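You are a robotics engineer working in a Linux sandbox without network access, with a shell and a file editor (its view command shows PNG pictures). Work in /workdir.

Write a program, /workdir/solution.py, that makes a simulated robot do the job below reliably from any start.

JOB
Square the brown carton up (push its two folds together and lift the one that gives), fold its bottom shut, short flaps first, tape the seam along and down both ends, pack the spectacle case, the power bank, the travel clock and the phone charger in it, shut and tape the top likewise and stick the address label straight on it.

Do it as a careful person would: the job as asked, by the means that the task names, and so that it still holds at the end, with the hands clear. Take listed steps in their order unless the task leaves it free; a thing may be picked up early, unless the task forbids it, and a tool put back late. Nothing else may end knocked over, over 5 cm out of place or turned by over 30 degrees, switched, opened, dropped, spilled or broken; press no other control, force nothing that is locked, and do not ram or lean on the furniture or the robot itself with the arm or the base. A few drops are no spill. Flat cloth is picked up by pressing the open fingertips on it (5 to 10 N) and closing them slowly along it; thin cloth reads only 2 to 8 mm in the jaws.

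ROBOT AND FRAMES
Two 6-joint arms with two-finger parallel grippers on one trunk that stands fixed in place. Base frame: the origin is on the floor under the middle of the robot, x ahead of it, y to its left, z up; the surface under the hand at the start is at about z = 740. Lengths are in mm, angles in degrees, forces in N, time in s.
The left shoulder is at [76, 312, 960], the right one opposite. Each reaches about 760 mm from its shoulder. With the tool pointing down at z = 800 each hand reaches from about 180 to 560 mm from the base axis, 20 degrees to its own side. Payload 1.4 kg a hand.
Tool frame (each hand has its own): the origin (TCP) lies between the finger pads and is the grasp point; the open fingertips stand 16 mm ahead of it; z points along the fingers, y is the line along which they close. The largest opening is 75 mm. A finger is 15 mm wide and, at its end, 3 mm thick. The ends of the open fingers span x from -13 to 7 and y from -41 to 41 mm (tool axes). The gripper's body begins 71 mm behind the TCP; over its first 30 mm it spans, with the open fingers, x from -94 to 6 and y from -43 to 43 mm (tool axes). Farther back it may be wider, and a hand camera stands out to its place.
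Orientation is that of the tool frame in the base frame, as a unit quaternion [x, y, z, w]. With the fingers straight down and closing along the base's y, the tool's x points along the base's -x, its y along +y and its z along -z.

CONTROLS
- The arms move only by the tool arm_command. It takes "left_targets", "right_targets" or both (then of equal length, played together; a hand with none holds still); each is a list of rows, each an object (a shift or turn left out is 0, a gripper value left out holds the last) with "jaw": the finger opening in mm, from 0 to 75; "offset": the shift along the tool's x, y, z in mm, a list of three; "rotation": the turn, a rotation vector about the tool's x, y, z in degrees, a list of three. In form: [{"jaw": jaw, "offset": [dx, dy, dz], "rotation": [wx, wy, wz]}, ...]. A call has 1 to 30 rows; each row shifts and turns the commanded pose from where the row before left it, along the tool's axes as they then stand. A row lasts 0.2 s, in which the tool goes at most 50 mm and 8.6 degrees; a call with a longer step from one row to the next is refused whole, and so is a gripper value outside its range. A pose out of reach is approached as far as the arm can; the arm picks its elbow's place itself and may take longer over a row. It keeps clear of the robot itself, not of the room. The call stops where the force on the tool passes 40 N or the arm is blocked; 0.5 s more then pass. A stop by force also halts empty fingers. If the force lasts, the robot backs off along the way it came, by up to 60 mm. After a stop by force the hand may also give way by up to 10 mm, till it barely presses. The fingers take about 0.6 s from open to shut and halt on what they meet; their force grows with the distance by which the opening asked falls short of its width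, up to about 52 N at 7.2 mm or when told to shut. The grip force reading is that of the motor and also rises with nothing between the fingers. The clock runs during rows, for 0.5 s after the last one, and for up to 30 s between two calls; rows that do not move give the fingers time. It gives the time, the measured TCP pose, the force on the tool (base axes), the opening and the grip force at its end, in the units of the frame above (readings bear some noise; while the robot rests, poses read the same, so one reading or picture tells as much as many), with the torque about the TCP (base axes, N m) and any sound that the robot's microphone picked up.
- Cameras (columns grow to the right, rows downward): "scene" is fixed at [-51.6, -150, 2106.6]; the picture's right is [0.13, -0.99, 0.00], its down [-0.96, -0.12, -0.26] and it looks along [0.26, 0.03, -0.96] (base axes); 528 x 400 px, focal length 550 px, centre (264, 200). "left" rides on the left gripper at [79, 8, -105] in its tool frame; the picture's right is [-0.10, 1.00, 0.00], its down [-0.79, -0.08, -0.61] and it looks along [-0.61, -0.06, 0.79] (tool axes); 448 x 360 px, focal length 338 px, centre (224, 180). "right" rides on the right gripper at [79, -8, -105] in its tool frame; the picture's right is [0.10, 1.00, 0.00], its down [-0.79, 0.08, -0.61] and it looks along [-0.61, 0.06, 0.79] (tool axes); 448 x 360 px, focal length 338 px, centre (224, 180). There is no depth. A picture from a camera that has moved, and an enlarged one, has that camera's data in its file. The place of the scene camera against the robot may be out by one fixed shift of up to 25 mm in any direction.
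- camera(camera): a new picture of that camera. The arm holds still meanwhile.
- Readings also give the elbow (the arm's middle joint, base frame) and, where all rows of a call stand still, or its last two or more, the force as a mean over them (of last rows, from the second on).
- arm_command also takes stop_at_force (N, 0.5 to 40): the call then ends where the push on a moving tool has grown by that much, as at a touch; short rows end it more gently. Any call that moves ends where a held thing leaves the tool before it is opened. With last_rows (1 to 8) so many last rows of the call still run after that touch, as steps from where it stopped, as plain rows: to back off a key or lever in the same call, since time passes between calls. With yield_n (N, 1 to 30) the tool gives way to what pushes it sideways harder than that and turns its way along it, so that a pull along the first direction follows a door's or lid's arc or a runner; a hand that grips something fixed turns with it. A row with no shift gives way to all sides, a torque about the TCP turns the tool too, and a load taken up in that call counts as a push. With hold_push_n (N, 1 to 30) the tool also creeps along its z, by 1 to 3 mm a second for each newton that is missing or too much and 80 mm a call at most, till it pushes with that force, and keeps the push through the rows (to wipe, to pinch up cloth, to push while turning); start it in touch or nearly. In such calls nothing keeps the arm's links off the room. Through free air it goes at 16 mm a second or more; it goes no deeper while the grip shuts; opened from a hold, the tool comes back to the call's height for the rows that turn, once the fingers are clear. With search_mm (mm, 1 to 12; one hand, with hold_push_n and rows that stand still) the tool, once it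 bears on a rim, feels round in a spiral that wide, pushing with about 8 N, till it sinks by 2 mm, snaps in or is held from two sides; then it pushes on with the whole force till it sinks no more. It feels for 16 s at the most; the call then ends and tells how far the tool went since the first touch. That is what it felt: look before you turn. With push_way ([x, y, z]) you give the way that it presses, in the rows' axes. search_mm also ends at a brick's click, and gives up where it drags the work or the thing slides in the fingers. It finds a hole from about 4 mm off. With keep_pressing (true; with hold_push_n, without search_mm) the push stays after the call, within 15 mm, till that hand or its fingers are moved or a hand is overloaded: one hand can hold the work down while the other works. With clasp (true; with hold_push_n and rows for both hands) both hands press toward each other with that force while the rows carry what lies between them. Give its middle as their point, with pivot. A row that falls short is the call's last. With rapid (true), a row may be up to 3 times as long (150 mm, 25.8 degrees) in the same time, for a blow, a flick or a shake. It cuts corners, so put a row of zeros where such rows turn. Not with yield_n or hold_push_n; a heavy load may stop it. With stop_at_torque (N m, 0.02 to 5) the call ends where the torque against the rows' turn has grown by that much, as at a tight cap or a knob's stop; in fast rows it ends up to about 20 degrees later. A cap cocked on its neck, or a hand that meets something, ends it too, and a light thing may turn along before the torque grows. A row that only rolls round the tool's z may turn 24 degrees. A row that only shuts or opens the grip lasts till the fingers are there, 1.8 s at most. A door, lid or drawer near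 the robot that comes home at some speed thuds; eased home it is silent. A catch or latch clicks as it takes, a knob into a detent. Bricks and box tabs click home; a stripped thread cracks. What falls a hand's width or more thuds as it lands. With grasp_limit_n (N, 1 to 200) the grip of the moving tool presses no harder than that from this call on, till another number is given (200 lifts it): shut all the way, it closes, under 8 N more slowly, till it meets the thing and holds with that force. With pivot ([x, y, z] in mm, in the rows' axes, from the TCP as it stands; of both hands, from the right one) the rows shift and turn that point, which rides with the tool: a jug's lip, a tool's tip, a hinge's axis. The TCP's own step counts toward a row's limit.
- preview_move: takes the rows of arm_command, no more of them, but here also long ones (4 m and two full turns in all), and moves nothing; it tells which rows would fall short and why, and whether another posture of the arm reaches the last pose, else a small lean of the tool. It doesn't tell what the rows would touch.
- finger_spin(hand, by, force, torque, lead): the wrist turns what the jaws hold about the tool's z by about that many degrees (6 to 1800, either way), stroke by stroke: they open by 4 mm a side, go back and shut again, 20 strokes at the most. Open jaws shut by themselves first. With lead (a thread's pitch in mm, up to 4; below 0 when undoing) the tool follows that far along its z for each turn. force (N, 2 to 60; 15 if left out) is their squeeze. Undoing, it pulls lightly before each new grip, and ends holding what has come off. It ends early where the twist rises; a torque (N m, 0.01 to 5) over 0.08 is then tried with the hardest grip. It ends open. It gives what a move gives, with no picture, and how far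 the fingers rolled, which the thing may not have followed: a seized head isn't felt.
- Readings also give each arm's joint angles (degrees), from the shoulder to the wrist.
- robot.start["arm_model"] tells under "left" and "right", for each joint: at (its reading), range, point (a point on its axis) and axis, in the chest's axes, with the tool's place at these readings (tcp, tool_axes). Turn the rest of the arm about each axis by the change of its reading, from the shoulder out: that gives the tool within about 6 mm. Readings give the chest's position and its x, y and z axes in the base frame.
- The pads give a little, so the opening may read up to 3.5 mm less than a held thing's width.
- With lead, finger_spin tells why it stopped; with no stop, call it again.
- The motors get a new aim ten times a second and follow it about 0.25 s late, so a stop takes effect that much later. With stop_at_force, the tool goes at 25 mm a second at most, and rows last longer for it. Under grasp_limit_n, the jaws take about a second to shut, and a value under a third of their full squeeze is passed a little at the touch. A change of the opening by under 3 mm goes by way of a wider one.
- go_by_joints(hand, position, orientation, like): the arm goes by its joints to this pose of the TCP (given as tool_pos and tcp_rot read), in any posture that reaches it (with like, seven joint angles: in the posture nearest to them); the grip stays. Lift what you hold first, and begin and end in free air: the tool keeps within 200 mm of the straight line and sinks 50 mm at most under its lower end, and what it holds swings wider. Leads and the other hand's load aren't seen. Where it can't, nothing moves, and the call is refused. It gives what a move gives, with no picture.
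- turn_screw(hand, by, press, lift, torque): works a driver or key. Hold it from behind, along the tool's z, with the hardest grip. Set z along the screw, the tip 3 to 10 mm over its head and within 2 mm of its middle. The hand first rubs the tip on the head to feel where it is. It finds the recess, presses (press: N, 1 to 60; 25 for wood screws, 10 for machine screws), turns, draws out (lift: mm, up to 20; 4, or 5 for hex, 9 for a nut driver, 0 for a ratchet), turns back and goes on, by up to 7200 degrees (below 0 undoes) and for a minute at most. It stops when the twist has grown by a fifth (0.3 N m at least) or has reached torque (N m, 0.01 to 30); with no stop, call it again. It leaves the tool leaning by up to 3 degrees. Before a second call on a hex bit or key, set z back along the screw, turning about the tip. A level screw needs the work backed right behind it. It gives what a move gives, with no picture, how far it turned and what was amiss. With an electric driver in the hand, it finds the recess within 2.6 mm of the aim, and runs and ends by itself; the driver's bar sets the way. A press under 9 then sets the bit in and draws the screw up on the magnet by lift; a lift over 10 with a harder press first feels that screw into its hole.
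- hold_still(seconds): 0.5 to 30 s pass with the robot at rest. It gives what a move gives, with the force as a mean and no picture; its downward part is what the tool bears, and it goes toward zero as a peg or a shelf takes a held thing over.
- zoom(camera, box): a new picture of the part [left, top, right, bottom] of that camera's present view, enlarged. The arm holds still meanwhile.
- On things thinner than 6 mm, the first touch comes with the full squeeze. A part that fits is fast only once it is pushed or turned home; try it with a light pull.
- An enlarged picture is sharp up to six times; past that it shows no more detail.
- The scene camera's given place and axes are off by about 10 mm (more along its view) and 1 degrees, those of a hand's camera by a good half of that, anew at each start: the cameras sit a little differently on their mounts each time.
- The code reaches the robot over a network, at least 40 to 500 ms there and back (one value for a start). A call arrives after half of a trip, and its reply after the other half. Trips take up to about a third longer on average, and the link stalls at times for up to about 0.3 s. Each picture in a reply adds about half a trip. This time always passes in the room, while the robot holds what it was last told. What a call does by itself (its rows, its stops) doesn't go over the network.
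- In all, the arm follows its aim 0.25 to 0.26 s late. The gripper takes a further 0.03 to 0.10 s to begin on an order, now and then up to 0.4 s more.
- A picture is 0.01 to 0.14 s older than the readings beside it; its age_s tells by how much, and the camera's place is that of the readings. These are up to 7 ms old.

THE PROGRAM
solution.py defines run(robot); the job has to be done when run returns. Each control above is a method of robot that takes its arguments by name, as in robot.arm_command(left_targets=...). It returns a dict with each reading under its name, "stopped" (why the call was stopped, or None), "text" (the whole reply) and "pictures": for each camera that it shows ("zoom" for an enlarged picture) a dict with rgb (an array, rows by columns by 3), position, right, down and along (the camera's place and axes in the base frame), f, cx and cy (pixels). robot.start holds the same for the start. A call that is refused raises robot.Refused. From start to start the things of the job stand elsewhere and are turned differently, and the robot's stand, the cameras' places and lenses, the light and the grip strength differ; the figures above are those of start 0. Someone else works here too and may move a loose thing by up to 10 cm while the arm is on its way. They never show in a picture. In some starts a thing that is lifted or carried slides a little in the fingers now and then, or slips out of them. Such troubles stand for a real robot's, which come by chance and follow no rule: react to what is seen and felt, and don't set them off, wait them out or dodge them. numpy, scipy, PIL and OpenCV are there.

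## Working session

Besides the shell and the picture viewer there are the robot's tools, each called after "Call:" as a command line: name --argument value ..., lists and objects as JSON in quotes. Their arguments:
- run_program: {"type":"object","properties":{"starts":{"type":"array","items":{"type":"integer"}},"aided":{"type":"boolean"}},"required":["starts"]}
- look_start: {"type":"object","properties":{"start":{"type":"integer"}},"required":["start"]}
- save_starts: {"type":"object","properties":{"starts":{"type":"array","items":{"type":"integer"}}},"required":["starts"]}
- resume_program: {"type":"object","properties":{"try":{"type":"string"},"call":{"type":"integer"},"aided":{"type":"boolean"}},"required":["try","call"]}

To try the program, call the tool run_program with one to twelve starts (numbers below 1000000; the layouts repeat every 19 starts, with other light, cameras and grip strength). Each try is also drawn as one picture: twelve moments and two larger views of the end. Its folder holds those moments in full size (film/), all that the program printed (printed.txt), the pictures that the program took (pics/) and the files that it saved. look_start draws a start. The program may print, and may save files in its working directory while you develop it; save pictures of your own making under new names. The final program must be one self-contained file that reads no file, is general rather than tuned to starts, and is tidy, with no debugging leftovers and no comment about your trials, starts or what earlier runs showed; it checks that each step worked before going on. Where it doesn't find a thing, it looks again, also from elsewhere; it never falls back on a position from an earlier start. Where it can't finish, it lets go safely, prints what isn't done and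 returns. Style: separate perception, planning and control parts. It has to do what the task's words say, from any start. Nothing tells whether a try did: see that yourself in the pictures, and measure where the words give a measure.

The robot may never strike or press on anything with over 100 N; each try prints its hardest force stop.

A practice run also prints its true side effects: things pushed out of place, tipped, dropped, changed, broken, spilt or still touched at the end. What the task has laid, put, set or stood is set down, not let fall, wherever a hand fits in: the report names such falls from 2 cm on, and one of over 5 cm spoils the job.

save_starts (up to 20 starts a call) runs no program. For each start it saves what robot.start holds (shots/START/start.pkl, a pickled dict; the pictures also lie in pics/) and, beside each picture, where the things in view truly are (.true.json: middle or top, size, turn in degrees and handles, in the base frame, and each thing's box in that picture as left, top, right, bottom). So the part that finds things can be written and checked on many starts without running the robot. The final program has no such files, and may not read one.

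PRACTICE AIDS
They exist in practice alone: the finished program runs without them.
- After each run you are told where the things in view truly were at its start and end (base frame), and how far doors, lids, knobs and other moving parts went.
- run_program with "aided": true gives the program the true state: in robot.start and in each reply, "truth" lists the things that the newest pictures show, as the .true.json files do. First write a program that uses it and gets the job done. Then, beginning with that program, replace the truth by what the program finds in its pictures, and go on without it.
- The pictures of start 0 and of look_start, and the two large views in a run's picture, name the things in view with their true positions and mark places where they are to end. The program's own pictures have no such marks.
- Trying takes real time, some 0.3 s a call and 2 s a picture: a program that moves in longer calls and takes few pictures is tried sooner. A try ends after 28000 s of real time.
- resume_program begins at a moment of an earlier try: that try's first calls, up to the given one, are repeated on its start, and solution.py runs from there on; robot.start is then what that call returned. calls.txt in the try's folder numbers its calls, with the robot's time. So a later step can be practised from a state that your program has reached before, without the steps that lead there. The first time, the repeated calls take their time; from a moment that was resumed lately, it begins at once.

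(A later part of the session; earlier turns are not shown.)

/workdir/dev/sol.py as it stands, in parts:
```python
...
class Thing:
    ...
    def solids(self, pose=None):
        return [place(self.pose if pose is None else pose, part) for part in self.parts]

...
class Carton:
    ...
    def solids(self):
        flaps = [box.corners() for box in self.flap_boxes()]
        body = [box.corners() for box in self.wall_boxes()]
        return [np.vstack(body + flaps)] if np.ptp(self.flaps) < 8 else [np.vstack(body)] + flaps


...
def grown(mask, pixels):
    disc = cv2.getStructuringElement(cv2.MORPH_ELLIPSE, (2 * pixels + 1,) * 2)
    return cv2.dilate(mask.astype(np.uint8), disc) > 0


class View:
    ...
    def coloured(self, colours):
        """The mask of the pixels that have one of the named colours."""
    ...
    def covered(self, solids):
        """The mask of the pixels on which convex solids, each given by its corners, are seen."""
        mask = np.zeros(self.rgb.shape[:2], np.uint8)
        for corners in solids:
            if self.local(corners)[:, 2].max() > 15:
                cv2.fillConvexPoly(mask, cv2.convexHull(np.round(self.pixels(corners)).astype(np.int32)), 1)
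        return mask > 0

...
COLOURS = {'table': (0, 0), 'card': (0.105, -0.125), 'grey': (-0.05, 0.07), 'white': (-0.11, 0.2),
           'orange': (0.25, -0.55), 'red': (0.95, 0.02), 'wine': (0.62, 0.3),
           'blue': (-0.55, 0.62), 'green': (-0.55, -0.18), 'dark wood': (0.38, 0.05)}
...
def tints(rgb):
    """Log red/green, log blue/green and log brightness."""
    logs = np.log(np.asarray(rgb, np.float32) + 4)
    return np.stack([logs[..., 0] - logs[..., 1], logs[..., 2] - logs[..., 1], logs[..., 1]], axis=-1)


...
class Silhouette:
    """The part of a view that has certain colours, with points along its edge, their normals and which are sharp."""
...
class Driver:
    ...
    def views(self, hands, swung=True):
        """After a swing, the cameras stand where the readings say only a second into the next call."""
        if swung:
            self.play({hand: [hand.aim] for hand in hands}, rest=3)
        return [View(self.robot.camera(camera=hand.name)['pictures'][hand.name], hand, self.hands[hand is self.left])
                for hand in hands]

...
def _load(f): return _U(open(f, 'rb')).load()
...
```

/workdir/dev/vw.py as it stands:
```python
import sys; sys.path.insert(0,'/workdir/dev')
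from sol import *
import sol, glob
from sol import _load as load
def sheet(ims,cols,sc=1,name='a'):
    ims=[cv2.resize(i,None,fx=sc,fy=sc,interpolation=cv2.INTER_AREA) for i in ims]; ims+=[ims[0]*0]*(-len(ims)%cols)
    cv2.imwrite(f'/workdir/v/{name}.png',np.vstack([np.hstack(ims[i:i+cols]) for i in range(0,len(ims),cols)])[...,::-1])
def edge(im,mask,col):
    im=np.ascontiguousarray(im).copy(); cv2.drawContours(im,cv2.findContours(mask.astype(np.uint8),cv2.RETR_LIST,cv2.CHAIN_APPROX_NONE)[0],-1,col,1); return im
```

```bash
cd /workdir && cat dev/st.py && cat src/40_views.py | sed -n 1,80p
```

```text
import sys; sys.path.insert(0,'/workdir/dev')
from vw import *
def state(run,k):
    job,first,n,truth=sol._load(f'/workdir/runs/{run}/state_{k}.pkl'); sol._H.truth=truth; sol._H.log=sys.stdout; return job
def views_of(run,limit=999):
    st=int(run.split('start')[1]); fs=sorted(f for f in glob.glob(f'/workdir/runs/{run}/pics/*.json') if 'true' not in f and 'scene' not in f)
    class R: pass
    r=R(); r.start=pickle.load(open(f'/workdir/shots/{st}/start.pkl','rb')); job=Job(r); V=[]
    for f in fs[2:2+limit]:
        j=json.load(open(f)); h=job.left if 'left' in f else job.right
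        p=dict(j,rgb=cv2.imread(f[:-4]+'png')[...,::-1]); h.read=joints_for(h.side,facing(p['position'],p['along'],p['right'])@inv(h.mount))
        V.append(View(p,h,job.planner.other(h))); V[-1].file=f; V[-1].age=j.get('age_s')
    return job,V
# ======================================================================================================
# PERCEPTION
# ======================================================================================================

FINGER_OUTLINE = ((7, 16), (-3, 16), (-15, 0), (-45, -30), (-94, -45), (-94, -60), (7, -60))


def grown(mask, pixels):
    disc = cv2.getStructuringElement(cv2.MORPH_ELLIPSE, (2 * pixels + 1,) * 2)
    return cv2.dilate(mask.astype(np.uint8), disc) > 0


class View:
    """A hand camera's picture with the camera's true pose and the part of it that the robot hides."""

    def __init__(self, picture, arm, other):
        self.rgb = np.array(picture['rgb'], np.uint8)
        self.focal, self.centre = picture['f'], vec(picture['cx'], picture['cy']) - 0.5
        self.arm, self.mount = arm, arm.mount_in(picture)
        self.joints_less_offsets = arm.joints - arm.offsets
        self.pose = self._kinds = None
        self.locate()
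        self.hidden = self._robot_mask(arm, other)

    def locate(self):
        """Works out the camera's pose by the arm's present calibration."""
        self.pose = self.arm.tool(self.joints_less_offsets + self.arm.offsets) @ self.mount @ self.arm.mount_error

    def local(self, points):
        return (points - self.pose[:3, 3]) @ self.pose[:3, :3]

    def pixels(self, points):
        local = self.local(points)
        return self.centre + self.focal * local[..., :2] / np.maximum(local[..., 2:], 15)

    def bearings(self, pixels):
        flat = (np.asarray(pixels, float) - self.centre) / self.focal
        return unit(np.concatenate([flat, np.ones_like(flat[..., :1])], axis=-1))

    def at_height(self, pixels, z):
        rays = self.bearings(pixels) @ self.pose[:3, :3].T
        return self.pose[:3, 3] + rays * (z - self.pose[2, 3]) / np.minimum(rays[..., 2:], -0.05)

    def shows(self, points):
        """Which points lie in the part of the picture that the robot leaves free."""
        free = sampled((~self.hidden).astype(np.uint8), self.pixels(points).reshape(1, -1, 2))
        return (free.reshape(points.shape[:-1]) > 0) & (self.local(points)[..., 2] > 50)

    def coloured(self, colours):
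        """The mask of the pixels that have one of the named colours."""
        if self._kinds is None:
            tint = tints(cv2.GaussianBlur(self.rgb.astype(np.float32), (0, 0), 0.9)) - self.arm.table_tint
            nearest = np.argmin([(tint[..., 0] - a) ** 2 + (tint[..., 1] - b) ** 2 for a, b in COLOURS.values()], axis=0)
            warmer_than_table = tint[..., 0] - tint[..., 1] > 0.08 - 0.12 * np.minimum(tint[..., 2], 0)
            nearest = np.where(nearest < 2, warmer_than_table, nearest)     # shadows warm the table's colour too
            neutral = np.abs(tint[..., :2] - COLOURS['white']).max(axis=-1) < 0.17
            self._kinds = np.where(neutral & (tint[..., 2] < -0.62), len(COLOURS), nearest).astype(np.uint8)
        return np.isin([*COLOURS, 'black'], colours)[self._kinds]

    def covered(self, solids):
        """The mask of the pixels on which convex solids, each given by its corners, are seen."""
        mask = np.zeros(self.rgb.shape[:2], np.uint8)
        for corners in solids:
            if self.local(corners)[:, 2].max() > 15:
                cv2.fillConvexPoly(mask, cv2.convexHull(np.round(self.pixels(corners)).astype(np.int32)), 1)
        return mask > 0

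    def _robot_mask(self, arm, other):
        solids = [place(arm.pose, [(x, sign * (arm.width / 2 + out * (8 - 0.3 * z)), z)
                                   for x, z in FINGER_OUTLINE for out in (0, 1)]) for sign in (-1, 1)]
        solids.append(Box(arm.pose @ shift(-44, 0, -69), vec(50, 48, 11)).corners())
        ball = unit(np.vstack([CUBE, np.eye(3), -np.eye(3)]))
        solids += [centre + 1.25 * radius * ball for centre, radius in zip(*other.spheres(other.joints))]
        pixels = np.indices(self.rgb.shape[1::-1]).T[2::4, 2::4]
        on_deck = DECK.distance(self.at_height(pixels, DECK.pose[2, 3] + DECK.half[2])) < 1
        return grown(self.covered(solids) | on_deck.repeat(4, axis=0).repeat(4, axis=1), 5)


def matched_features(views):
    """Features seen in two views: the numbers of the views and the bearings in each."""
```

```bash
cd /workdir && cat dev/vw.py; cat > dev/spotview.py <<'EOF'
def spotview(specs,name='a',cols=3):
    ims=[]
    for run,k in specs:
        (thing,views,behind,pose),truth=sol._load(f'/workdir/runs/{run}/k_{k:04d}_spot.pkl')
        for v in views[:1]:
            s=Silhouette(v,thing.colours,behind)
            im=v.rgb.copy()
            im[s.mask & grown(~s.mask,1)]=(0,255,0)
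            im[s.hidden & grown(~s.hidden,1)]=(255,0,255)
            if pose is not None:
                c=v.covered(thing.solids(pose)); im[c & grown(~c,1)]=(255,255,0)
            ims.append(im)
    while len(ims)%cols: ims.append(ims[0]*0)
    cv2.imwrite(f'/workdir/v/{name}.png',np.vstack([np.hstack(ims[i:i+cols]) for i in range(0,len(ims),cols)])[...,::-1])
EOF
cat dev/spotview.py >> dev/st.py
dev/py <<'EOF'
spotview([('095_start12',k) for k in (340,347,376)]+[('095_start4',k) for k in (498,501,514)])
EOF
```

```text
import sys; sys.path.insert(0,'/workdir/dev')
from sol import *
import sol, glob
from sol import _load as load
def sheet(ims,cols,sc=1,name='a'):
    ims=[cv2.resize(i,None,fx=sc,fy=sc,interpolation=cv2.INTER_AREA) for i in ims]; ims+=[ims[0]*0]*(-len(ims)%cols)
    cv2.imwrite(f'/workdir/v/{name}.png',np.vstack([np.hstack(ims[i:i+cols]) for i in range(0,len(ims),cols)])[...,::-1])
def edge(im,mask,col):
    im=np.ascontiguousarray(im).copy(); cv2.drawContours(im,cv2.findContours(mask.astype(np.uint8),cv2.RETR_LIST,cv2.CHAIN_APPROX_NONE)[0],-1,col,1); return im
```

View /workdir/v/a.png

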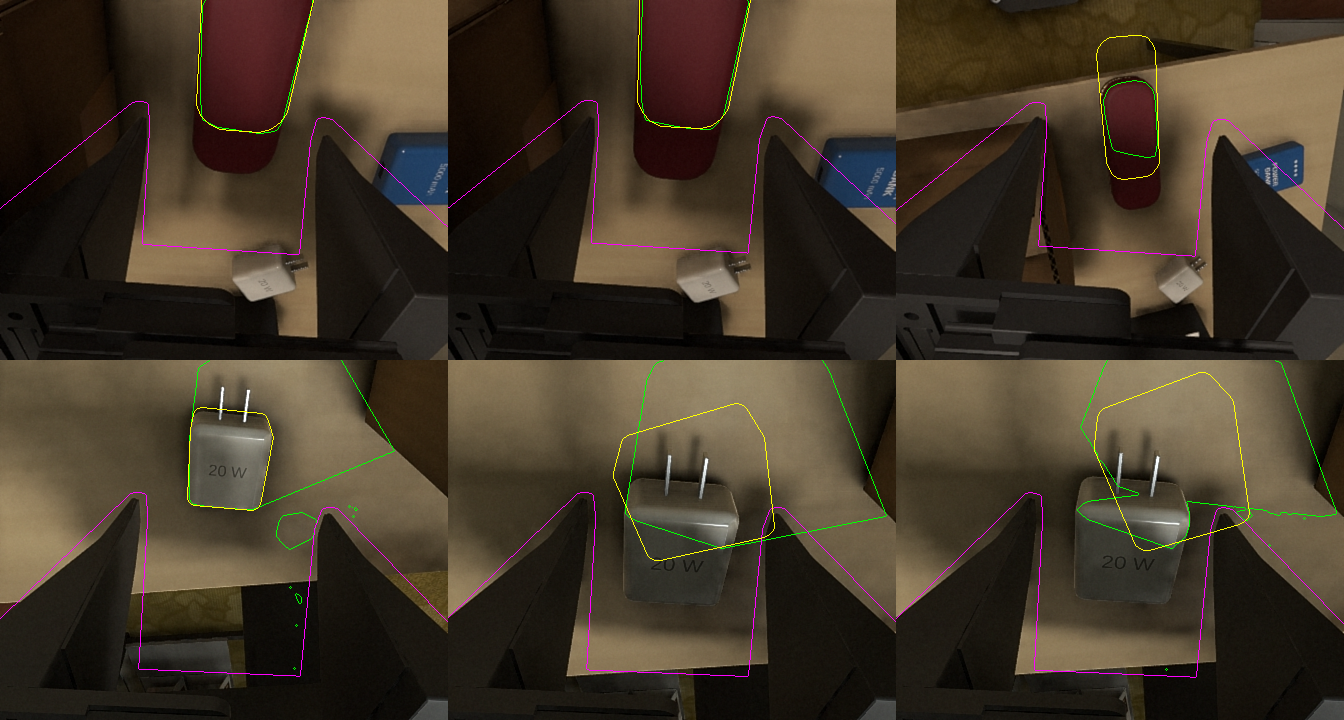

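```bash
cd /workdir && dev/py <<'EOF'
def t(run,k,pts):
    (thing,views,behind,pose),truth=sol._load(f'/workdir/runs/{run}/k_{k:04d}_spot.pkl')
    v=views[0]
    tint = tints(cv2.GaussianBlur(v.rgb.astype(np.float32), (0, 0), 2)) - v.arm.table_tint
    v.coloured(('wine',))
    for x,y in pts: print(k,(x,y),v.rgb[y,x],np.round(tint[y,x],2),[*COLOURS,'black'][v._kinds[y,x]])
t('095_start12',340,[(250,50),(240,110),(235,145),(235,160),(60,60),(30,120)])
t('095_start12',376,[(235,110),(238,170),(238,195)])
t('095_start4',501,[(230,130),(230,160),(230,185),(230,230),(300,40),(260,20),(350,100),(60,40),(150,120),(230,270),(100,130)])
t('095_start4',498,[(230,70),(230,100),(230,140),(300,40),(260,20),(350,100),(60,40),(150,120)])
EOF
```

```text
340 (250, 50) [88 38 38] [ 0.6  0.3 -1.2] wine
340 (240, 110) [63 22 23] [ 0.8  0.3 -1.7] wine
340 (235, 145) [38  9  7] [ 1.   0.3 -2.4] red
340 (235, 160) [40  9  9] [ 1.   0.3 -2.4] red
340 (60, 60) [33 19  9] [ 0.3 -0.4 -1.8] orange
340 (30, 120) [21 10  3] [ 0.3 -0.3 -2.2] orange
376 (235, 110) [80 34 34] [ 0.6  0.3 -1.3] wine
376 (238, 170) [36  7  7] [ 1.   0.3 -2.4] red
376 (238, 195) [39  8  8] [ 1.   0.3 -2.3] red
501 (230, 130) [50 45 32] [-0.   0.  -1.1] table
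501 (230, 160) [96 95 85] [-0.1  0.2 -0.4] white
501 (230, 185) [60 57 50] [-0.1  0.2 -0.9] black
501 (230, 230) [50 49 41] [-0.1  0.2 -1. ] black
501 (300, 40) [147 132 102] [-0.   0.1 -0.1] grey
501 (260, 20) [151 135 104] [-0.   0.1 -0. ] grey
501 (350, 100) [130 115  86] [-0.   0.1 -0.2] grey
501 (60, 40) [124 107  78] [-0.   0.  -0.2] table
501 (150, 120) [53 46 29] [-0.  -0.1 -1.1] table
501 (230, 270) [62 53 39] [ 0.   0.  -0.9] table
501 (100, 130) [51 46 29] [-0.  -0.1 -1.1] table
498 (230, 70) [123 122 109] [-0.1  0.2 -0.2] white
498 (230, 100) [97 94 83] [-0.1  0.2 -0.4] white
498 (230, 140) [97 94 83] [-0.1  0.2 -0.4] white
498 (300, 40) [146 129 101] [-0.   0.1 -0.1] grey
498 (260, 20) [133 117  90] [-0.   0.1 -0.2] grey
498 (350, 100) [125 108  81] [-0.   0.  -0.2] table
498 (60, 40) [88 77 55] [-0.  -0.  -0.6] table
498 (150, 120) [81 71 50] [-0.  -0.  -0.7] table
```

```bash
cd /workdir && cat src/70_job.py
```

```text
# ======================================================================================================
# THE JOB
# ======================================================================================================

class Job(Worker):
    """The steps of the job."""

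    def __init__(self, robot):
        super().__init__(robot)
        self.station = None         # where the carton stands while it is worked on
        self.gun_home = None
        self.views = []             # the pictures taken for the calibration
        self.taped = set()          # the ends of the carton that have their strip
        self.labelling = None

    def calibrate(self):
        """Learns the arms' and the cameras' errors from pictures of the leaflet, and where that stands."""
        obstacles = self.planner.obstacles
        obstacles['unseen things'] = [Box(shift(600, 0, TABLE), vec(600, 1500, 100))]
        obstacles['leaflet'] = [Box(shift(830, -250, TABLE), vec(300, 350, 300))]
        obstacles['unseen back'] = [Box(shift(740, 0, 1000), vec(100, 1500, 900))]
        calibration, views, target = Calibration(self.hands), [], vec(600, -230, TABLE + 130)
        for _ in range(3):
            tours = [self.planner.varied_look_postures(hand, target, 11) for hand in self.hands]
            for postures in zip(*tours):
                self.travel(dict(zip(self.hands, postures)), OPEN)
                views += self.driver.views(self.hands)
            matches = matched_features(views)
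            miss = calibration.fit(views, matches)
            self.leaflet = find_leaflet(feature_points(views, matches, 0.8), 3, self.rng)
            dbg('cal', len(matches[0]), '%.2f' % miss, self.leaflet.pose[:3, 3], self.leaflet.half, self.leaflet.pose[:3, 2] * 10, T('carton leaflet'))
            if self.leaflet and len(matches[0]) > 1500 and miss < 0.8:
                obstacles['leaflet'] = [self.leaflet]
                obstacles['unseen back'] = [Box(shift(self.leaflet.pose[0, 3] + 210, 0, 1000), vec(100, 1500, 900))]
                self.views = views
                return
            target = self.leaflet.pose[:3, 3] if self.leaflet else target + (0, 200, 0)
        raise Setback('the cameras could not be calibrated')

    def leaflet_foot(self, y):
        """The x at which the leaflet meets the table."""
        normal, middle = self.leaflet.pose[:3, 2], self.leaflet.pose[:3, 3]
        return middle[0] - normal[1:] @ (vec(y, TABLE) - middle[1:]) / normal[0]

    def survey(self):
        """Finds the table's edges and all the things."""
        views = self.sweep_table()
        Calibration(self.hands).fit(self.views + views, matched_features(self.views + views))
        self.views = []
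        for hand in self.hands:
            hand.table_tint = table_tint([view for view in views if view.arm is hand])
        self.table = TableTop(views, self.leaflet.pose[0, 3] + 20)
        keep('survey', (views, self.leaflet))
        dbg('table', self.table.outline.min(0), self.table.outline.max(0))
        things = sorted((self.gun, self.feeder, *self.items), key=lambda thing: 'white' in thing.colours)
        missing = [thing for thing in things if not self.spot(thing, views)]
        if missing:
            self.seek(missing)
        self.gun_home = self.gun.pose
        middle = self.leaflet.pose[1, 3]
        rough, _ = find_carton(Carton(self.leaflet_foot(middle) - 170, middle), views, roam=120)
        self.note(rough)
        self.lay_out()

    def lay_out(self):
        """Chooses the carton's station, in reach of both arms between the table's edge and the leaflet."""
        right_end = self.table.outline[:, 0, 1].min()
        self.planner.obstacles['unseen things'] = [Box(shift(700, right_end - 215, TABLE), vec(700, 200, 200))]
        y = -122.0
        x = next(x for x in range(415, 600, 5) if self.table.room([(x - WIDTH / 2, y)]) > 22)
        self.station = min(x, self.leaflet_foot(y) - WIDTH / 2 - 16), y, 1.5
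        dbg('station', self.station)

    def needed_slide(self):
        """How far the flat carton has to go from the robot, and can go, before it is opened."""
        reach = np.vstack(self.carton.solids())[:, 0]
        return max(min(DECK.corners()[:, 0].max() + 48 - reach.min(), self.leaflet_foot(self.carton.y) - 14 - reach.max()), 0)

    def make_room(self):
        """Moves aside the items that lie where the hands and the carton will need to be."""
        zones = [Box(on_table(*self.station) @ shift(-20, -100), vec(125, 270, 200))]
        for slid in (0, self.needed_slide()):
            fold = on_table(self.carton.x, self.carton.y, self.carton.yaw) @ shift(slid, Squaring.FOLD)
            zones += [Box(fold @ shift(25, -80), vec(90, 230, 200)), Box(fold @ shift(0, -100), vec(135, 140, 200))]
        for item in sorted(self.items, key=lambda item: -item.pose[1, 3]):
            if min(zone.distance(item.solids()[0]).min() for zone in zones) < 0:
                self.stand_aside(self.right)
                self.move_item(self.left, item, product(range(240, 560, 30), range(40, 400, 30)),
                               lambda pose: self.crowding(item, pose, zones) + norm(pose[:2, 3] - (340, 200)) / 200)

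    def plan_squaring(self):
        slide = self.needed_slide()

        def paths(**settings):
            way = Squaring(self.carton, slide, **settings)
            return {self.left: [way.left(12, 40), way.left(12, 2), way.left(0, 2, -way.push(0) - 2 * UP),
                                way.left(angle=60), way.left(angle=95), way.left(150, 130, angle=95)],
                    self.right: [way.right(20, 40), way.right(20, 2), way.right(0, 8, way.push(0)),
                                 way.right(angle=60), way.right(angle=95), way.right(angle=140)]}

        settings = dict(x=(0, 12), left_tilt=(38, 8), left_late_tilt=(53, 4), left_lean=(-5, 15), right_tilt=(35, 5),
                        right_lean=(-8, 12))
        chosen, cost = self.planner.best(paths, settings, ignore=('carton',), touching=('table',))
        dbg('squaring', slide, chosen, cost)
        return Squaring(self.carton, slide, **chosen)

    def square_up(self):
        """Pushes the folds together, lifts the right one and carries it well past square, as the card springs back."""
        left, right, move = self.left, self.right, self.driver.move
        self.see_carton(self.carton)
        way = self.plan_squaring()
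        groove = (7, 8.5, 5.5, 7)[self.failures]    # how high the right fingertips meet the fold

        def tips():
            return place(inv(way.frame), [left.tip, right.tip])

        def at_fold(out, angle, force=(0, 0, 0)):
            return way.right(out, right_level + np.interp(angle, (0, 90), (groove, -2)), force, angle)

        self.travel({left: way.left(12, 45), right: way.right(16, 45)}, 0)
        move({left: way.left(12, 12), right: way.right(16, 12)}, BRISK)
        move({left: way.left(12, -2, (0, 0, -3)), right: way.right(16, -2, (0, 0, -3))}, CREEP, rest=1)
        (_, stop, left_level), (_, _, right_level) = tips()
        dbg('levels', tips().ravel())
        for out in (14, 6):
            move({right: at_fold(out, way.first_angle)}, CREEP)
            self.driver.settle(right, tolerance=0.8)
        way.left_fold = stop
        self.possible = [way.opened_to(corner) for corner in (2, 25, 55, 87)]
        move({right: at_fold(-3, way.first_angle, (0, 2, 0))}, CREEP)
        dbg('contact', tips().ravel())
        out = np.clip(stop - tips()[1, 1] - LENGTH - WIDTH * cos(way.first_angle), -4, 12)
        for angle in way.stages():
            push = way.push(angle)
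            move({left: way.left(0, left_level, -push - 2 * UP, angle), right: at_fold(out, angle, push)}, rest=angle < 15)
            radius = norm((tips()[1] - tips()[0])[1:] + (LENGTH + 2, 0))
            dbg(angle, radius, tips().ravel(), tr())
            if abs(radius + 3 - WIDTH) > 15:
                raise Setback('the fingers slid off the fold')

        def over(angle, force):
            return at_fold(out, angle, force * unit(vec(0, cos(angle), -sin(angle) - 2 * (angle > 136))))

        self.note(way.opened_to(87))
        move({right: over(95, 4)})
        move({left: [left.here(), left.here().moved(along(way.frame, 0, 25, 50))]})
        move({left: way.left(135, 130, angle=95)}, BRISK)
        move({right: [over(angle, 4 - (angle > 136)) for angle in (105, 115, 125, 135, 141, 146)]})
        dbg('over', tips().ravel(), tr())
        self.driver.wait(16)
        move({right: [over(angle, 0) for angle in (135, 125, 105, 85)]})
        move({right: right.aim.moved(along(way.frame, 0, -50, 40))})
        self.see_carton(self.carton, loose=(10,), others=self.possible[:3])
        if self.carton.corner < 78:
            raise Setback('the carton sprang back')

    def stationed(self, carton, turned=0.0):
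        """The carton as it would be at its station, drawn back from there if it would touch the leaflet."""
        x, y, yaw = self.station
        placed = replace(carton, x=x, y=y, yaw=yaw + turned, corner=90.0)
        return replace(placed, x=x + min(self.leaflet_foot(y) - 10 - np.vstack(placed.solids())[:, 0].max(), 0))

    def at_station(self, slack=1.0):
        distance, angle = apart(self.carton.pose, self.stationed(self.carton).pose)
        return distance < 12 * slack and angle < 2 * slack and abs(self.carton.corner - 90) < 4

    def set_straight(self, slack=1.0):
        """Clasps the carton and sets it down again till it stands square at its station."""
        for _ in range(3):
            if not self.at_station(slack):
                self.tumble(0)

    def tumble(self, angle=90, **outcome):
        """Turns the carton over by an angle and sets it down at its station."""
        if angle and self.carton.lying == outcome['lying']:
            return

        def way_for(yaw, **settings):
            return Tumble(self.carton, self.stationed(replace(self.carton, **outcome), yaw * angle / 90), angle, **settings)

        def paths(**settings):
            way = way_for(**settings)
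            return self.both(lambda side: way.approach(side)[:1] + way.carry(side)[::2] + way.leave(side)[2:])

        def penalty(**settings):
            return 2 * shortfall(self.leaflet.distance(way_for(**settings).swept()).min(), 8 + angle / 9)

        chosen, cost = self.planner.best(paths, dict(Tumble.SETTINGS, yaw=(0, 14)), penalty, ignore=('carton',))
        dbg('tumble', chosen, cost)
        if cost > 15 and angle and not self.at_station(2):
            self.tumble(0)
            return self.tumble(angle, **outcome)
        way = way_for(**chosen)
        self.travel(self.both(lambda side: way.approach(side)[0]), way.JAW)
        self.driver.move(self.both(lambda side: way.approach(side)[1:] + way.carry(side)[:2]))
        dbg('span', norm(self.left.tip - self.right.tip), self.left.error(), self.right.error(), tr())
        if abs(norm(self.left.tip - self.right.tip) - way.SPAN) > 20:
            self.driver.move(self.both(lambda side: way.carry(side)[:1] + way.approach(side)[::-1]))
            raise Setback('the hands missed the carton')
        self.possible = [way.after, self.stationed(self.carton)]
        self.driver.move(self.both(lambda side: way.carry(side)[2:-2]), 70)
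        dbg('turned', norm(self.left.tip - self.right.tip), self.left.error(), self.right.error(), tr())
        self.driver.move(self.both(lambda side: way.carry(side)[-2:]), CREEP)
        dbg('down', norm(self.left.tip - self.right.tip), self.left.error(), self.right.error(), tr())
        self.driver.move(self.both(way.leave))
        self.see_carton(way.after, loose=(5,), others=self.possible[1:] if angle else ())
        if self.carton.lying != way.after.lying:
            raise Setback('the carton did not turn over')

    def shift_gun(self, pose_for, settings, paths_for=lambda pose: []):
        """Lifts the gun a little and lays it down at the best of the poses that some settings give."""
        def paths(tilt, **others):
            pose = pose_for(**others)
            return {self.right: [Aim(at @ gun_grip(tilt), Gun.JAW).moved(up * UP) for at in (self.gun.pose, pose)
                                 for up in (0, self.HOVER)] + paths_for(pose)}

        def plan():
            chosen, cost = self.planner.best(
                paths, dict(tilt=(0, 15), **settings), lambda tilt, **others: self.gun_crowding(pose_for(**others)),
                ignore=(self.gun.name,), touching=('table',), alone=True)
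            dbg('gun shift', chosen, cost)
            return gun_grip(chosen.pop('tilt')), pose_for(**chosen)

        self.set_down(self.right, self.gun, *self.pick_up(self.right, self.gun, plan))

    def gun_crowding(self, pose):
        centres, radii = place(pose, Gun.SPHERES[:, :3]), Gun.SPHERES[:, 3]
        flat = on_table(self.carton.x, self.carton.y, self.carton.yaw)
        others = [self.leaflet, DECK, *self.planner.obstacles['unseen things'],
                  Box(on_table(*self.station), vec(130, 250, 200)), Box(flat, vec(110, Squaring.FOLD + 85, 200))]
        return (shortfall(self.table.room([place(pose, Gun.MASS_CENTRE)]), 40)
                + shortfall(min((box.distance(centres) - radii).min() for box in others), 25))

    def ready_gun(self):
        """Turns the gun on the table, if need be, so that the wrist can take it the way round that taping needs."""
        def taking(pose):
            return [Aim(pose @ Taping.GRIP, Gun.JAW).moved(up * UP) for up in (0, self.HOVER)]

        def pose_for(x, y, turned):
            return shift(x, y) @ self.gun.pose @ shift(*Gun.ROLL) @ rz(turned) @ shift(*-vec(*Gun.ROLL))

        strain = self.planner.strain({self.right: taking(self.gun.pose)}, (self.gun.name,), ('table',), alone=True)
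        if strain + self.gun_crowding(self.gun.pose) > 1:
            self.shift_gun(pose_for, dict(x=(0, 60), y=(0, 60), turned=(20, 30)), lambda pose: taking(pose @ rz(-3)))

    def return_gun(self):
        """Lays the gun back as it was found."""
        for _ in range(3):
            self.inspect(self.right, self.gun)
            distance, angle = apart(self.gun.pose @ shift(*Gun.MASS_CENTRE), self.gun_home @ shift(*Gun.MASS_CENTRE))
            if distance < 20 and angle < 10:
                return
            self.shift_gun(lambda: self.gun_home, {})
        raise Setback('the tape gun does not stay in its place')

    def fold(self, folding):
        """Folds two opposite flaps in, far and long enough for their creases to take a set."""
        self.set_straight(2)
        chosen, cost = self.planner.best(lambda **settings: self.both(folding(self.carton, **settings).outline),
                                         folding.SETTINGS, lambda **settings: folding(self.carton, **settings).penalty(),
                                         ignore=('carton',))
        dbg('fold', chosen, cost)
        way = folding(self.carton, **chosen)
        self.travel(self.both(way.approach), 0)
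        self.possible = [way.folded_to(way.RESTING)]
        for stage in way.STAGES:
            self.driver.move(self.both(lambda side: way.aim(side, *stage)))
            dbg(stage, self.left.error(), self.right.error(), tr())
        self.driver.wait(8)
        astray = max(norm(hand.error()) for hand in self.hands)
        self.driver.move(self.both(way.leave))
        dbg('left', astray, tr())
        if astray > 30:
            raise Setback('a flap did not go down')
        self.see_carton(way.folded_to(way.RESTING), loose=(3, 15, 15))

    def hold_shut(self):
        """Presses both long flaps down with the left fingers, one on each side of the seam."""
        if self.carton.flaps == SHUT:
            self.see_carton(replace(self.carton, flaps=AJAR), loose=(3, 15, 15))
        self.set_straight()
        chosen, cost = self.planner.best(lambda **settings: {self.left: holding_down(self.carton, **settings)},
                                         dict(tilt=(42, 5)), ignore=('carton',), alone=True)
        dbg('hold', chosen, cost)
        first, *further = holding_down(self.carton, **chosen)
        self.travel({self.left: first}, first.jaw)
        for aim in further:
            self.driver.move({self.left: aim})
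            dbg('hold', self.left.error(), tr())
        if abs(self.left.error()[2]) > 12:
            raise Setback('the flaps do not lie flat')
        self.see_carton(replace(self.carton, flaps=SHUT), hands=[self.right])
        self.possible = [replace(self.carton, flaps=AJAR)]

    def roll(self, aims, speed=SLOW, laying=True):
        """Rolls the gun along a part of its way. The tape is heard to rip off the roll as it is laid, and to snap if it parts."""
        self.driver.sounds.clear()
        self.driver.move({self.right: aims}, speed, rest=1)
        dbg('roll', place(inv(self.carton.top), place(self.right.pose, self.right.aim.at)), self.right.error(), ''.join(s[0] for s in self.driver.sounds), tr())
        if norm(self.right.error()) > 20:
            raise Setback('the roller left its way')
        if 'snap' in self.driver.sounds or (laying and 'rip' not in self.driver.sounds):
            raise Setback('the tape did not run on')

    def tape(self, end):
        """Lays one strip up the right wall, along the seam and down the left wall."""
        if end not in self.taped:
            self.hold_shut()
            way = self.plan_taping()
            self.pick_up(self.right, self.gun, lambda: (way.grip,))
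            far, near = way.approach()
            self.travel({self.right: far}, speed=1.5 * BRISK)
            self.driver.move({self.right: near})
            self.driver.settle(self.right, tolerance=1.5)
            self.lay_strip(way)
            self.taped.add(end)
            self.set_down(self.right, self.gun, way.grip, self.gun.pose)
        self.see_carton(replace(self.carton, flaps=SHUT))
        dbg('taped', '%.2f' % taped_share(self.carton_views, self.carton))
        if taped_share(self.carton_views, self.carton) < 0.75:
            self.taped.remove(end)
            raise Setback('the seam is not covered')

    def lay_strip(self, way):
        left, right, move = self.left, self.right, self.driver.move
        (over, *pinning), (easing, *parting) = way.pinning(), way.parting()
        move({right: way.up_the_wall()[:3]}, rest=1)
        self.roll(way.up_the_wall()[3:], 1.5 * CREEP)
        self.roll(way.onto_the_top(), 1.5 * CREEP, laying=False)
        self.driver.settle(right, tolerance=3)
        self.roll(way.first_half())
        move({left: [left.here(), left.here().moved((0, 25, 35))]})
        self.stand_aside(left)
        self.roll(way.second_half())
        self.roll(way.off_the_top(), CREEP, laying=False)
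        self.travel({left: over}, 0)
        move({left: pinning})
        self.roll(way.down_the_wall()[:2], 1.5 * CREEP)
        move({right: way.down_the_wall()[2:]}, 1.5 * CREEP, rest=1)
        dbg('end', right.error(), self.driver.sounds)
        move({right: easing})
        move({left: [left.here(), over]})
        self.stand_aside(left)
        move({right: parting})
        dbg('parted', right.error(), self.driver.sounds)
        if 'snap' not in self.driver.sounds:
            raise Setback('the tape did not part')

    def plan_taping(self):
        def paths(**settings):
            way = Taping(self.carton, **settings)
            self.right.load = self.gun.load(way.grip)
            over, _, pressing = way.pinning()
            return {self.left: [aside(1), aside(1), over, pressing, pressing, pressing],
                    self.right: [way.up_the_wall()[1], *way.off_the_top()[::3], *way.down_the_wall()[::2], way.parting()[0]]}

        chosen, cost = self.planner.best(paths, Taping.SETTINGS, ignore=(self.gun.name,), touching=('carton', 'table'))
        dbg('taping', chosen, cost)
        self.right.load = Load()
        return Taping(self.carton, **chosen)

    def in_carton(self, item):
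        x, y, _ = place(inv(self.carton.pose), item.pose[:3, 3])
        return abs(x) < WIDTH / 2 and abs(y) < LENGTH / 2

    def hand_over(self, item, grip):
        """The left hand lays an item where the right one can take it by a grip."""
        def penalty(pose):
            return (self.crowding(item, pose, room=25) + self.best_side(self.right, item, pose, grip)[1]
                    + (norm(pose[:2, 3] - (320, 70)) / 60) ** 2)

        self.stand_aside(self.right)
        self.move_item(self.left, item, product(range(240, 480, 30), range(10, 170, 30)), penalty)

    def pack(self, item):
        """Sets an item down in its place in the carton."""
        if self.in_carton(item):
            return
        right, move = self.right, self.driver.move
        chosen, cost = self.planner.best(lambda yaw: {right: Packing(self.carton, item, yaw).way_in()},
                                         dict(yaw=(0, 2.5)), ignore=('carton', *Packing.SLOTS), alone=True)
        dbg('packing', item.name, chosen, cost)
        way = Packing(self.carton, item, **chosen)

        def plan():
            if self.best_side(right, item, item.pose, way.grip)[1] > 3:
                self.hand_over(item, way.grip)
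            self.stand_aside(self.left)
            return self.best_side(right, item, item.pose, way.grip)

        self.pick_up(right, item, plan)
        entry, *further = way.way_in()
        self.travel({right: entry}, speed=1.5 * BRISK, rest=3)
        self.driver.settle(right, tolerance=2)
        move({right: further}, 1.5 * SLOW)
        self.driver.settle(right, tolerance=2)
        move({right: way.aim(-5)}, 1.5 * CREEP)
        dbg('placed', right.error(), tr(item.name, 'brown carton'))
        if right.error()[2] > 16 + 8 * self.failures:
            move({right: way.way_in()[::-1]})
            raise Setback(f'the {item.name} does not go down into its place')
        right.load, item.pose = Load(), way.pose
        if self.driver.grip(right, item.width + 7) < item.width + 5.5:
            self.driver.grip(right, right.width - 1.5)      # or the fingers would wedge in the carton
        move({right: further[-1]})
        if item is self.items[0]:
            move({right: way.making_room()})
        move({right: [further[0], entry]}, BRISK)
        dbg('out', tr(item.name, 'brown carton'))
        self.note(item)
        self.see_carton(self.carton)
        self.check_packed(item)

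    def check_packed(self, item):
        corners, = item.solids()
        dbg('seen', '%.2f' % seen_share(self.carton_views, corners, item.colours))
        if seen_share(self.carton_views, corners, item.colours) < 0.2:
            from_above = self.look({self.right: (corners[::5], item.pose[:3, 3] + 400 * UP)})
            if seen_share(from_above, corners, item.colours) < 0.2:
                self.lost.append(item)
                raise Setback(f'the {item.name} is not seen in its place')

    def plan_labelling(self):
        plans = []
        for flip in (-1, 1):
            def paths(**settings):
                way = Labelling(self.feeder, flip, **settings)
                return {self.left: way.to_feeder() + way.from_feeder() + way.laying(self.carton) + way.leaving(self.carton)}

            chosen, cost = self.planner.best(paths, Labelling.SETTINGS, ignore=(self.feeder.name, 'carton'), alone=True)
            dbg('label', flip, chosen, cost)
            plans.append((Labelling(self.feeder, flip, **chosen), cost))
        return min(plans, key=lambda plan: plan[1])[0]

    def take_label(self):
        """Peels the label off the feeder with the left hand."""
        left, right, move = self.left, self.right, self.driver.move
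        self.stand_aside(right)
        self.inspect(left, self.feeder)
        way = self.labelling = self.plan_labelling()
        first, *further = way.to_feeder()
        self.travel({left: first}, first.jaw, rest=3)
        move({left: further})
        self.driver.settle(left)
        self.driver.grip(left, 0)
        move({left: way.from_feeder()})
        dbg('taken', tr('address label'))
        left.load, held = way.load(), way.in_fingers(left.pose)
        views = self.look({right: (held, held.mean(axis=0) + (30, -200, 220))})
        dbg('held', '%.2f' % seen_share(views, held, self.feeder.colours))
        keep('label', (views, held))
        if seen_share(views, held, self.feeder.colours) < 0.15 and self.spot(self.feeder, views, near=50):
            left.load = Load()
            raise Setback('the label did not come off the feeder')

    def lay_label(self):
        """The left hand lays the label on the top, and the right one pins its far end while the left lets go."""
        left, right, move, way = self.left, self.right, self.driver.move, self.labelling
        if not left.load:
            return
        self.stand_aside(right)
        first, *further = way.laying(self.carton)
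        self.travel({left: first}, speed=BRISK, rest=3)
        self.driver.settle(left)
        move({left: further}, CREEP)
        left.load = Load()
        dbg('laid', left.error(), tr('address label', 'brown carton'))
        over, near, pressing = self.plan_pressing(way.target(self.carton), 38)
        self.travel({right: over}, 0)
        move({right: [near, pressing]})
        self.driver.grip(left, 10)
        move({left: way.leaving(self.carton)}, CREEP)
        dbg('left', left.error(), tr('address label', 'brown carton'))
        self.stand_aside(left)
        move({right: [near, over]})
        self.press_along(way.target(self.carton), (0, -38))

    def plan_pressing(self, label_pose, x):
        chosen, cost = self.planner.best(lambda **settings: {self.right: pressing_on(label_pose, x, **settings)},
                                         dict(tilt=(25, 10), lean=(-10, 15)), touching=('carton',))
        dbg('press', chosen, cost)
        return pressing_on(label_pose, x, **chosen)

    def press_along(self, label_pose, places):
        for x in places:
            over, near, pressing = self.plan_pressing(label_pose, x)
            self.travel({self.right: over}, 0)
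            self.driver.move({self.right: [near, pressing]}, rest=2)
            self.driver.move({self.right: [near, over]})
        dbg('pressed', tr('address label', 'brown carton'))

    def check_label(self):
        self.see_carton(self.carton)
        label = Feeder.label_at(self.carton.top[2, 3] - TABLE)
        label.pose = self.labelling.target(self.carton) @ shift(z=-label.high[2])
        pose, quality = find_thing(label, self.carton_views, where=lambda spot: norm(spot - label.pose[:2, 3]) < 60)
        dbg('label', '%.2f' % quality, pose is not None and (place(inv(self.carton.top), pose[:3, 3]), heading(inv(label.pose) @ pose)))
        if quality < 0.45:
            raise Setback('the label is not seen on the carton')
        if abs(wrap(heading(inv(label.pose) @ pose), 180)) > 10:
            raise Setback('the label is askew')

    def steps(self):
        def shutting(end):
            return [(f'folding the short {end} flaps', lambda: self.fold(ShortFolding)),
                    (f'folding the long {end} flaps', lambda: self.fold(LongFolding)),
                    (f'taping the {end}', lambda: self.tape(end))]

        return [('calibrating', self.calibrate), ('finding the things', self.survey), ('making room', self.make_room),
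                ('laying the tape gun ready', self.ready_gun), ('squaring the carton up', self.square_up),
                ('standing it up', lambda: self.tumble(lying=False)), *shutting('bottom'),
                ('laying the carton down', lambda: self.tumble(lying=True, other_end_shut=True, flaps=UPRIGHT)),
                ('standing it on its bottom', lambda: self.tumble(lying=False)),
                *[(f'packing the {item.name}', lambda item=item: self.pack(item)) for item in self.items],
                *shutting('top'), ('taking the label', self.take_label), ('sticking the label on', self.lay_label),
                ('laying the tape gun back', self.return_gun), ('checking the label', self.check_label),
                ('taking the hands clear', lambda: self.stand_aside(*self.hands))]

    def give_up(self):
        """Lets go safely and leaves the place as tidy as it can."""
        for act in (self.recover, *[self.return_gun] * (self.gun_home is not None), lambda: self.stand_aside(*self.hands)):
            with suppress(Setback, self.driver.robot.Refused):
                act()


def run(robot):
    job = Job(robot)
    steps = job.steps()
    for number, (_, step) in enumerate(steps):
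        try:
            job.attempt(step)
        except Setback as setback:
            job.give_up()
            print(f'Stopped, as {setback}. Not done: ' + ', '.join(name for name, _ in steps[number:]) + '.')
            return
    print('The carton is packed, taped and labelled.')
```

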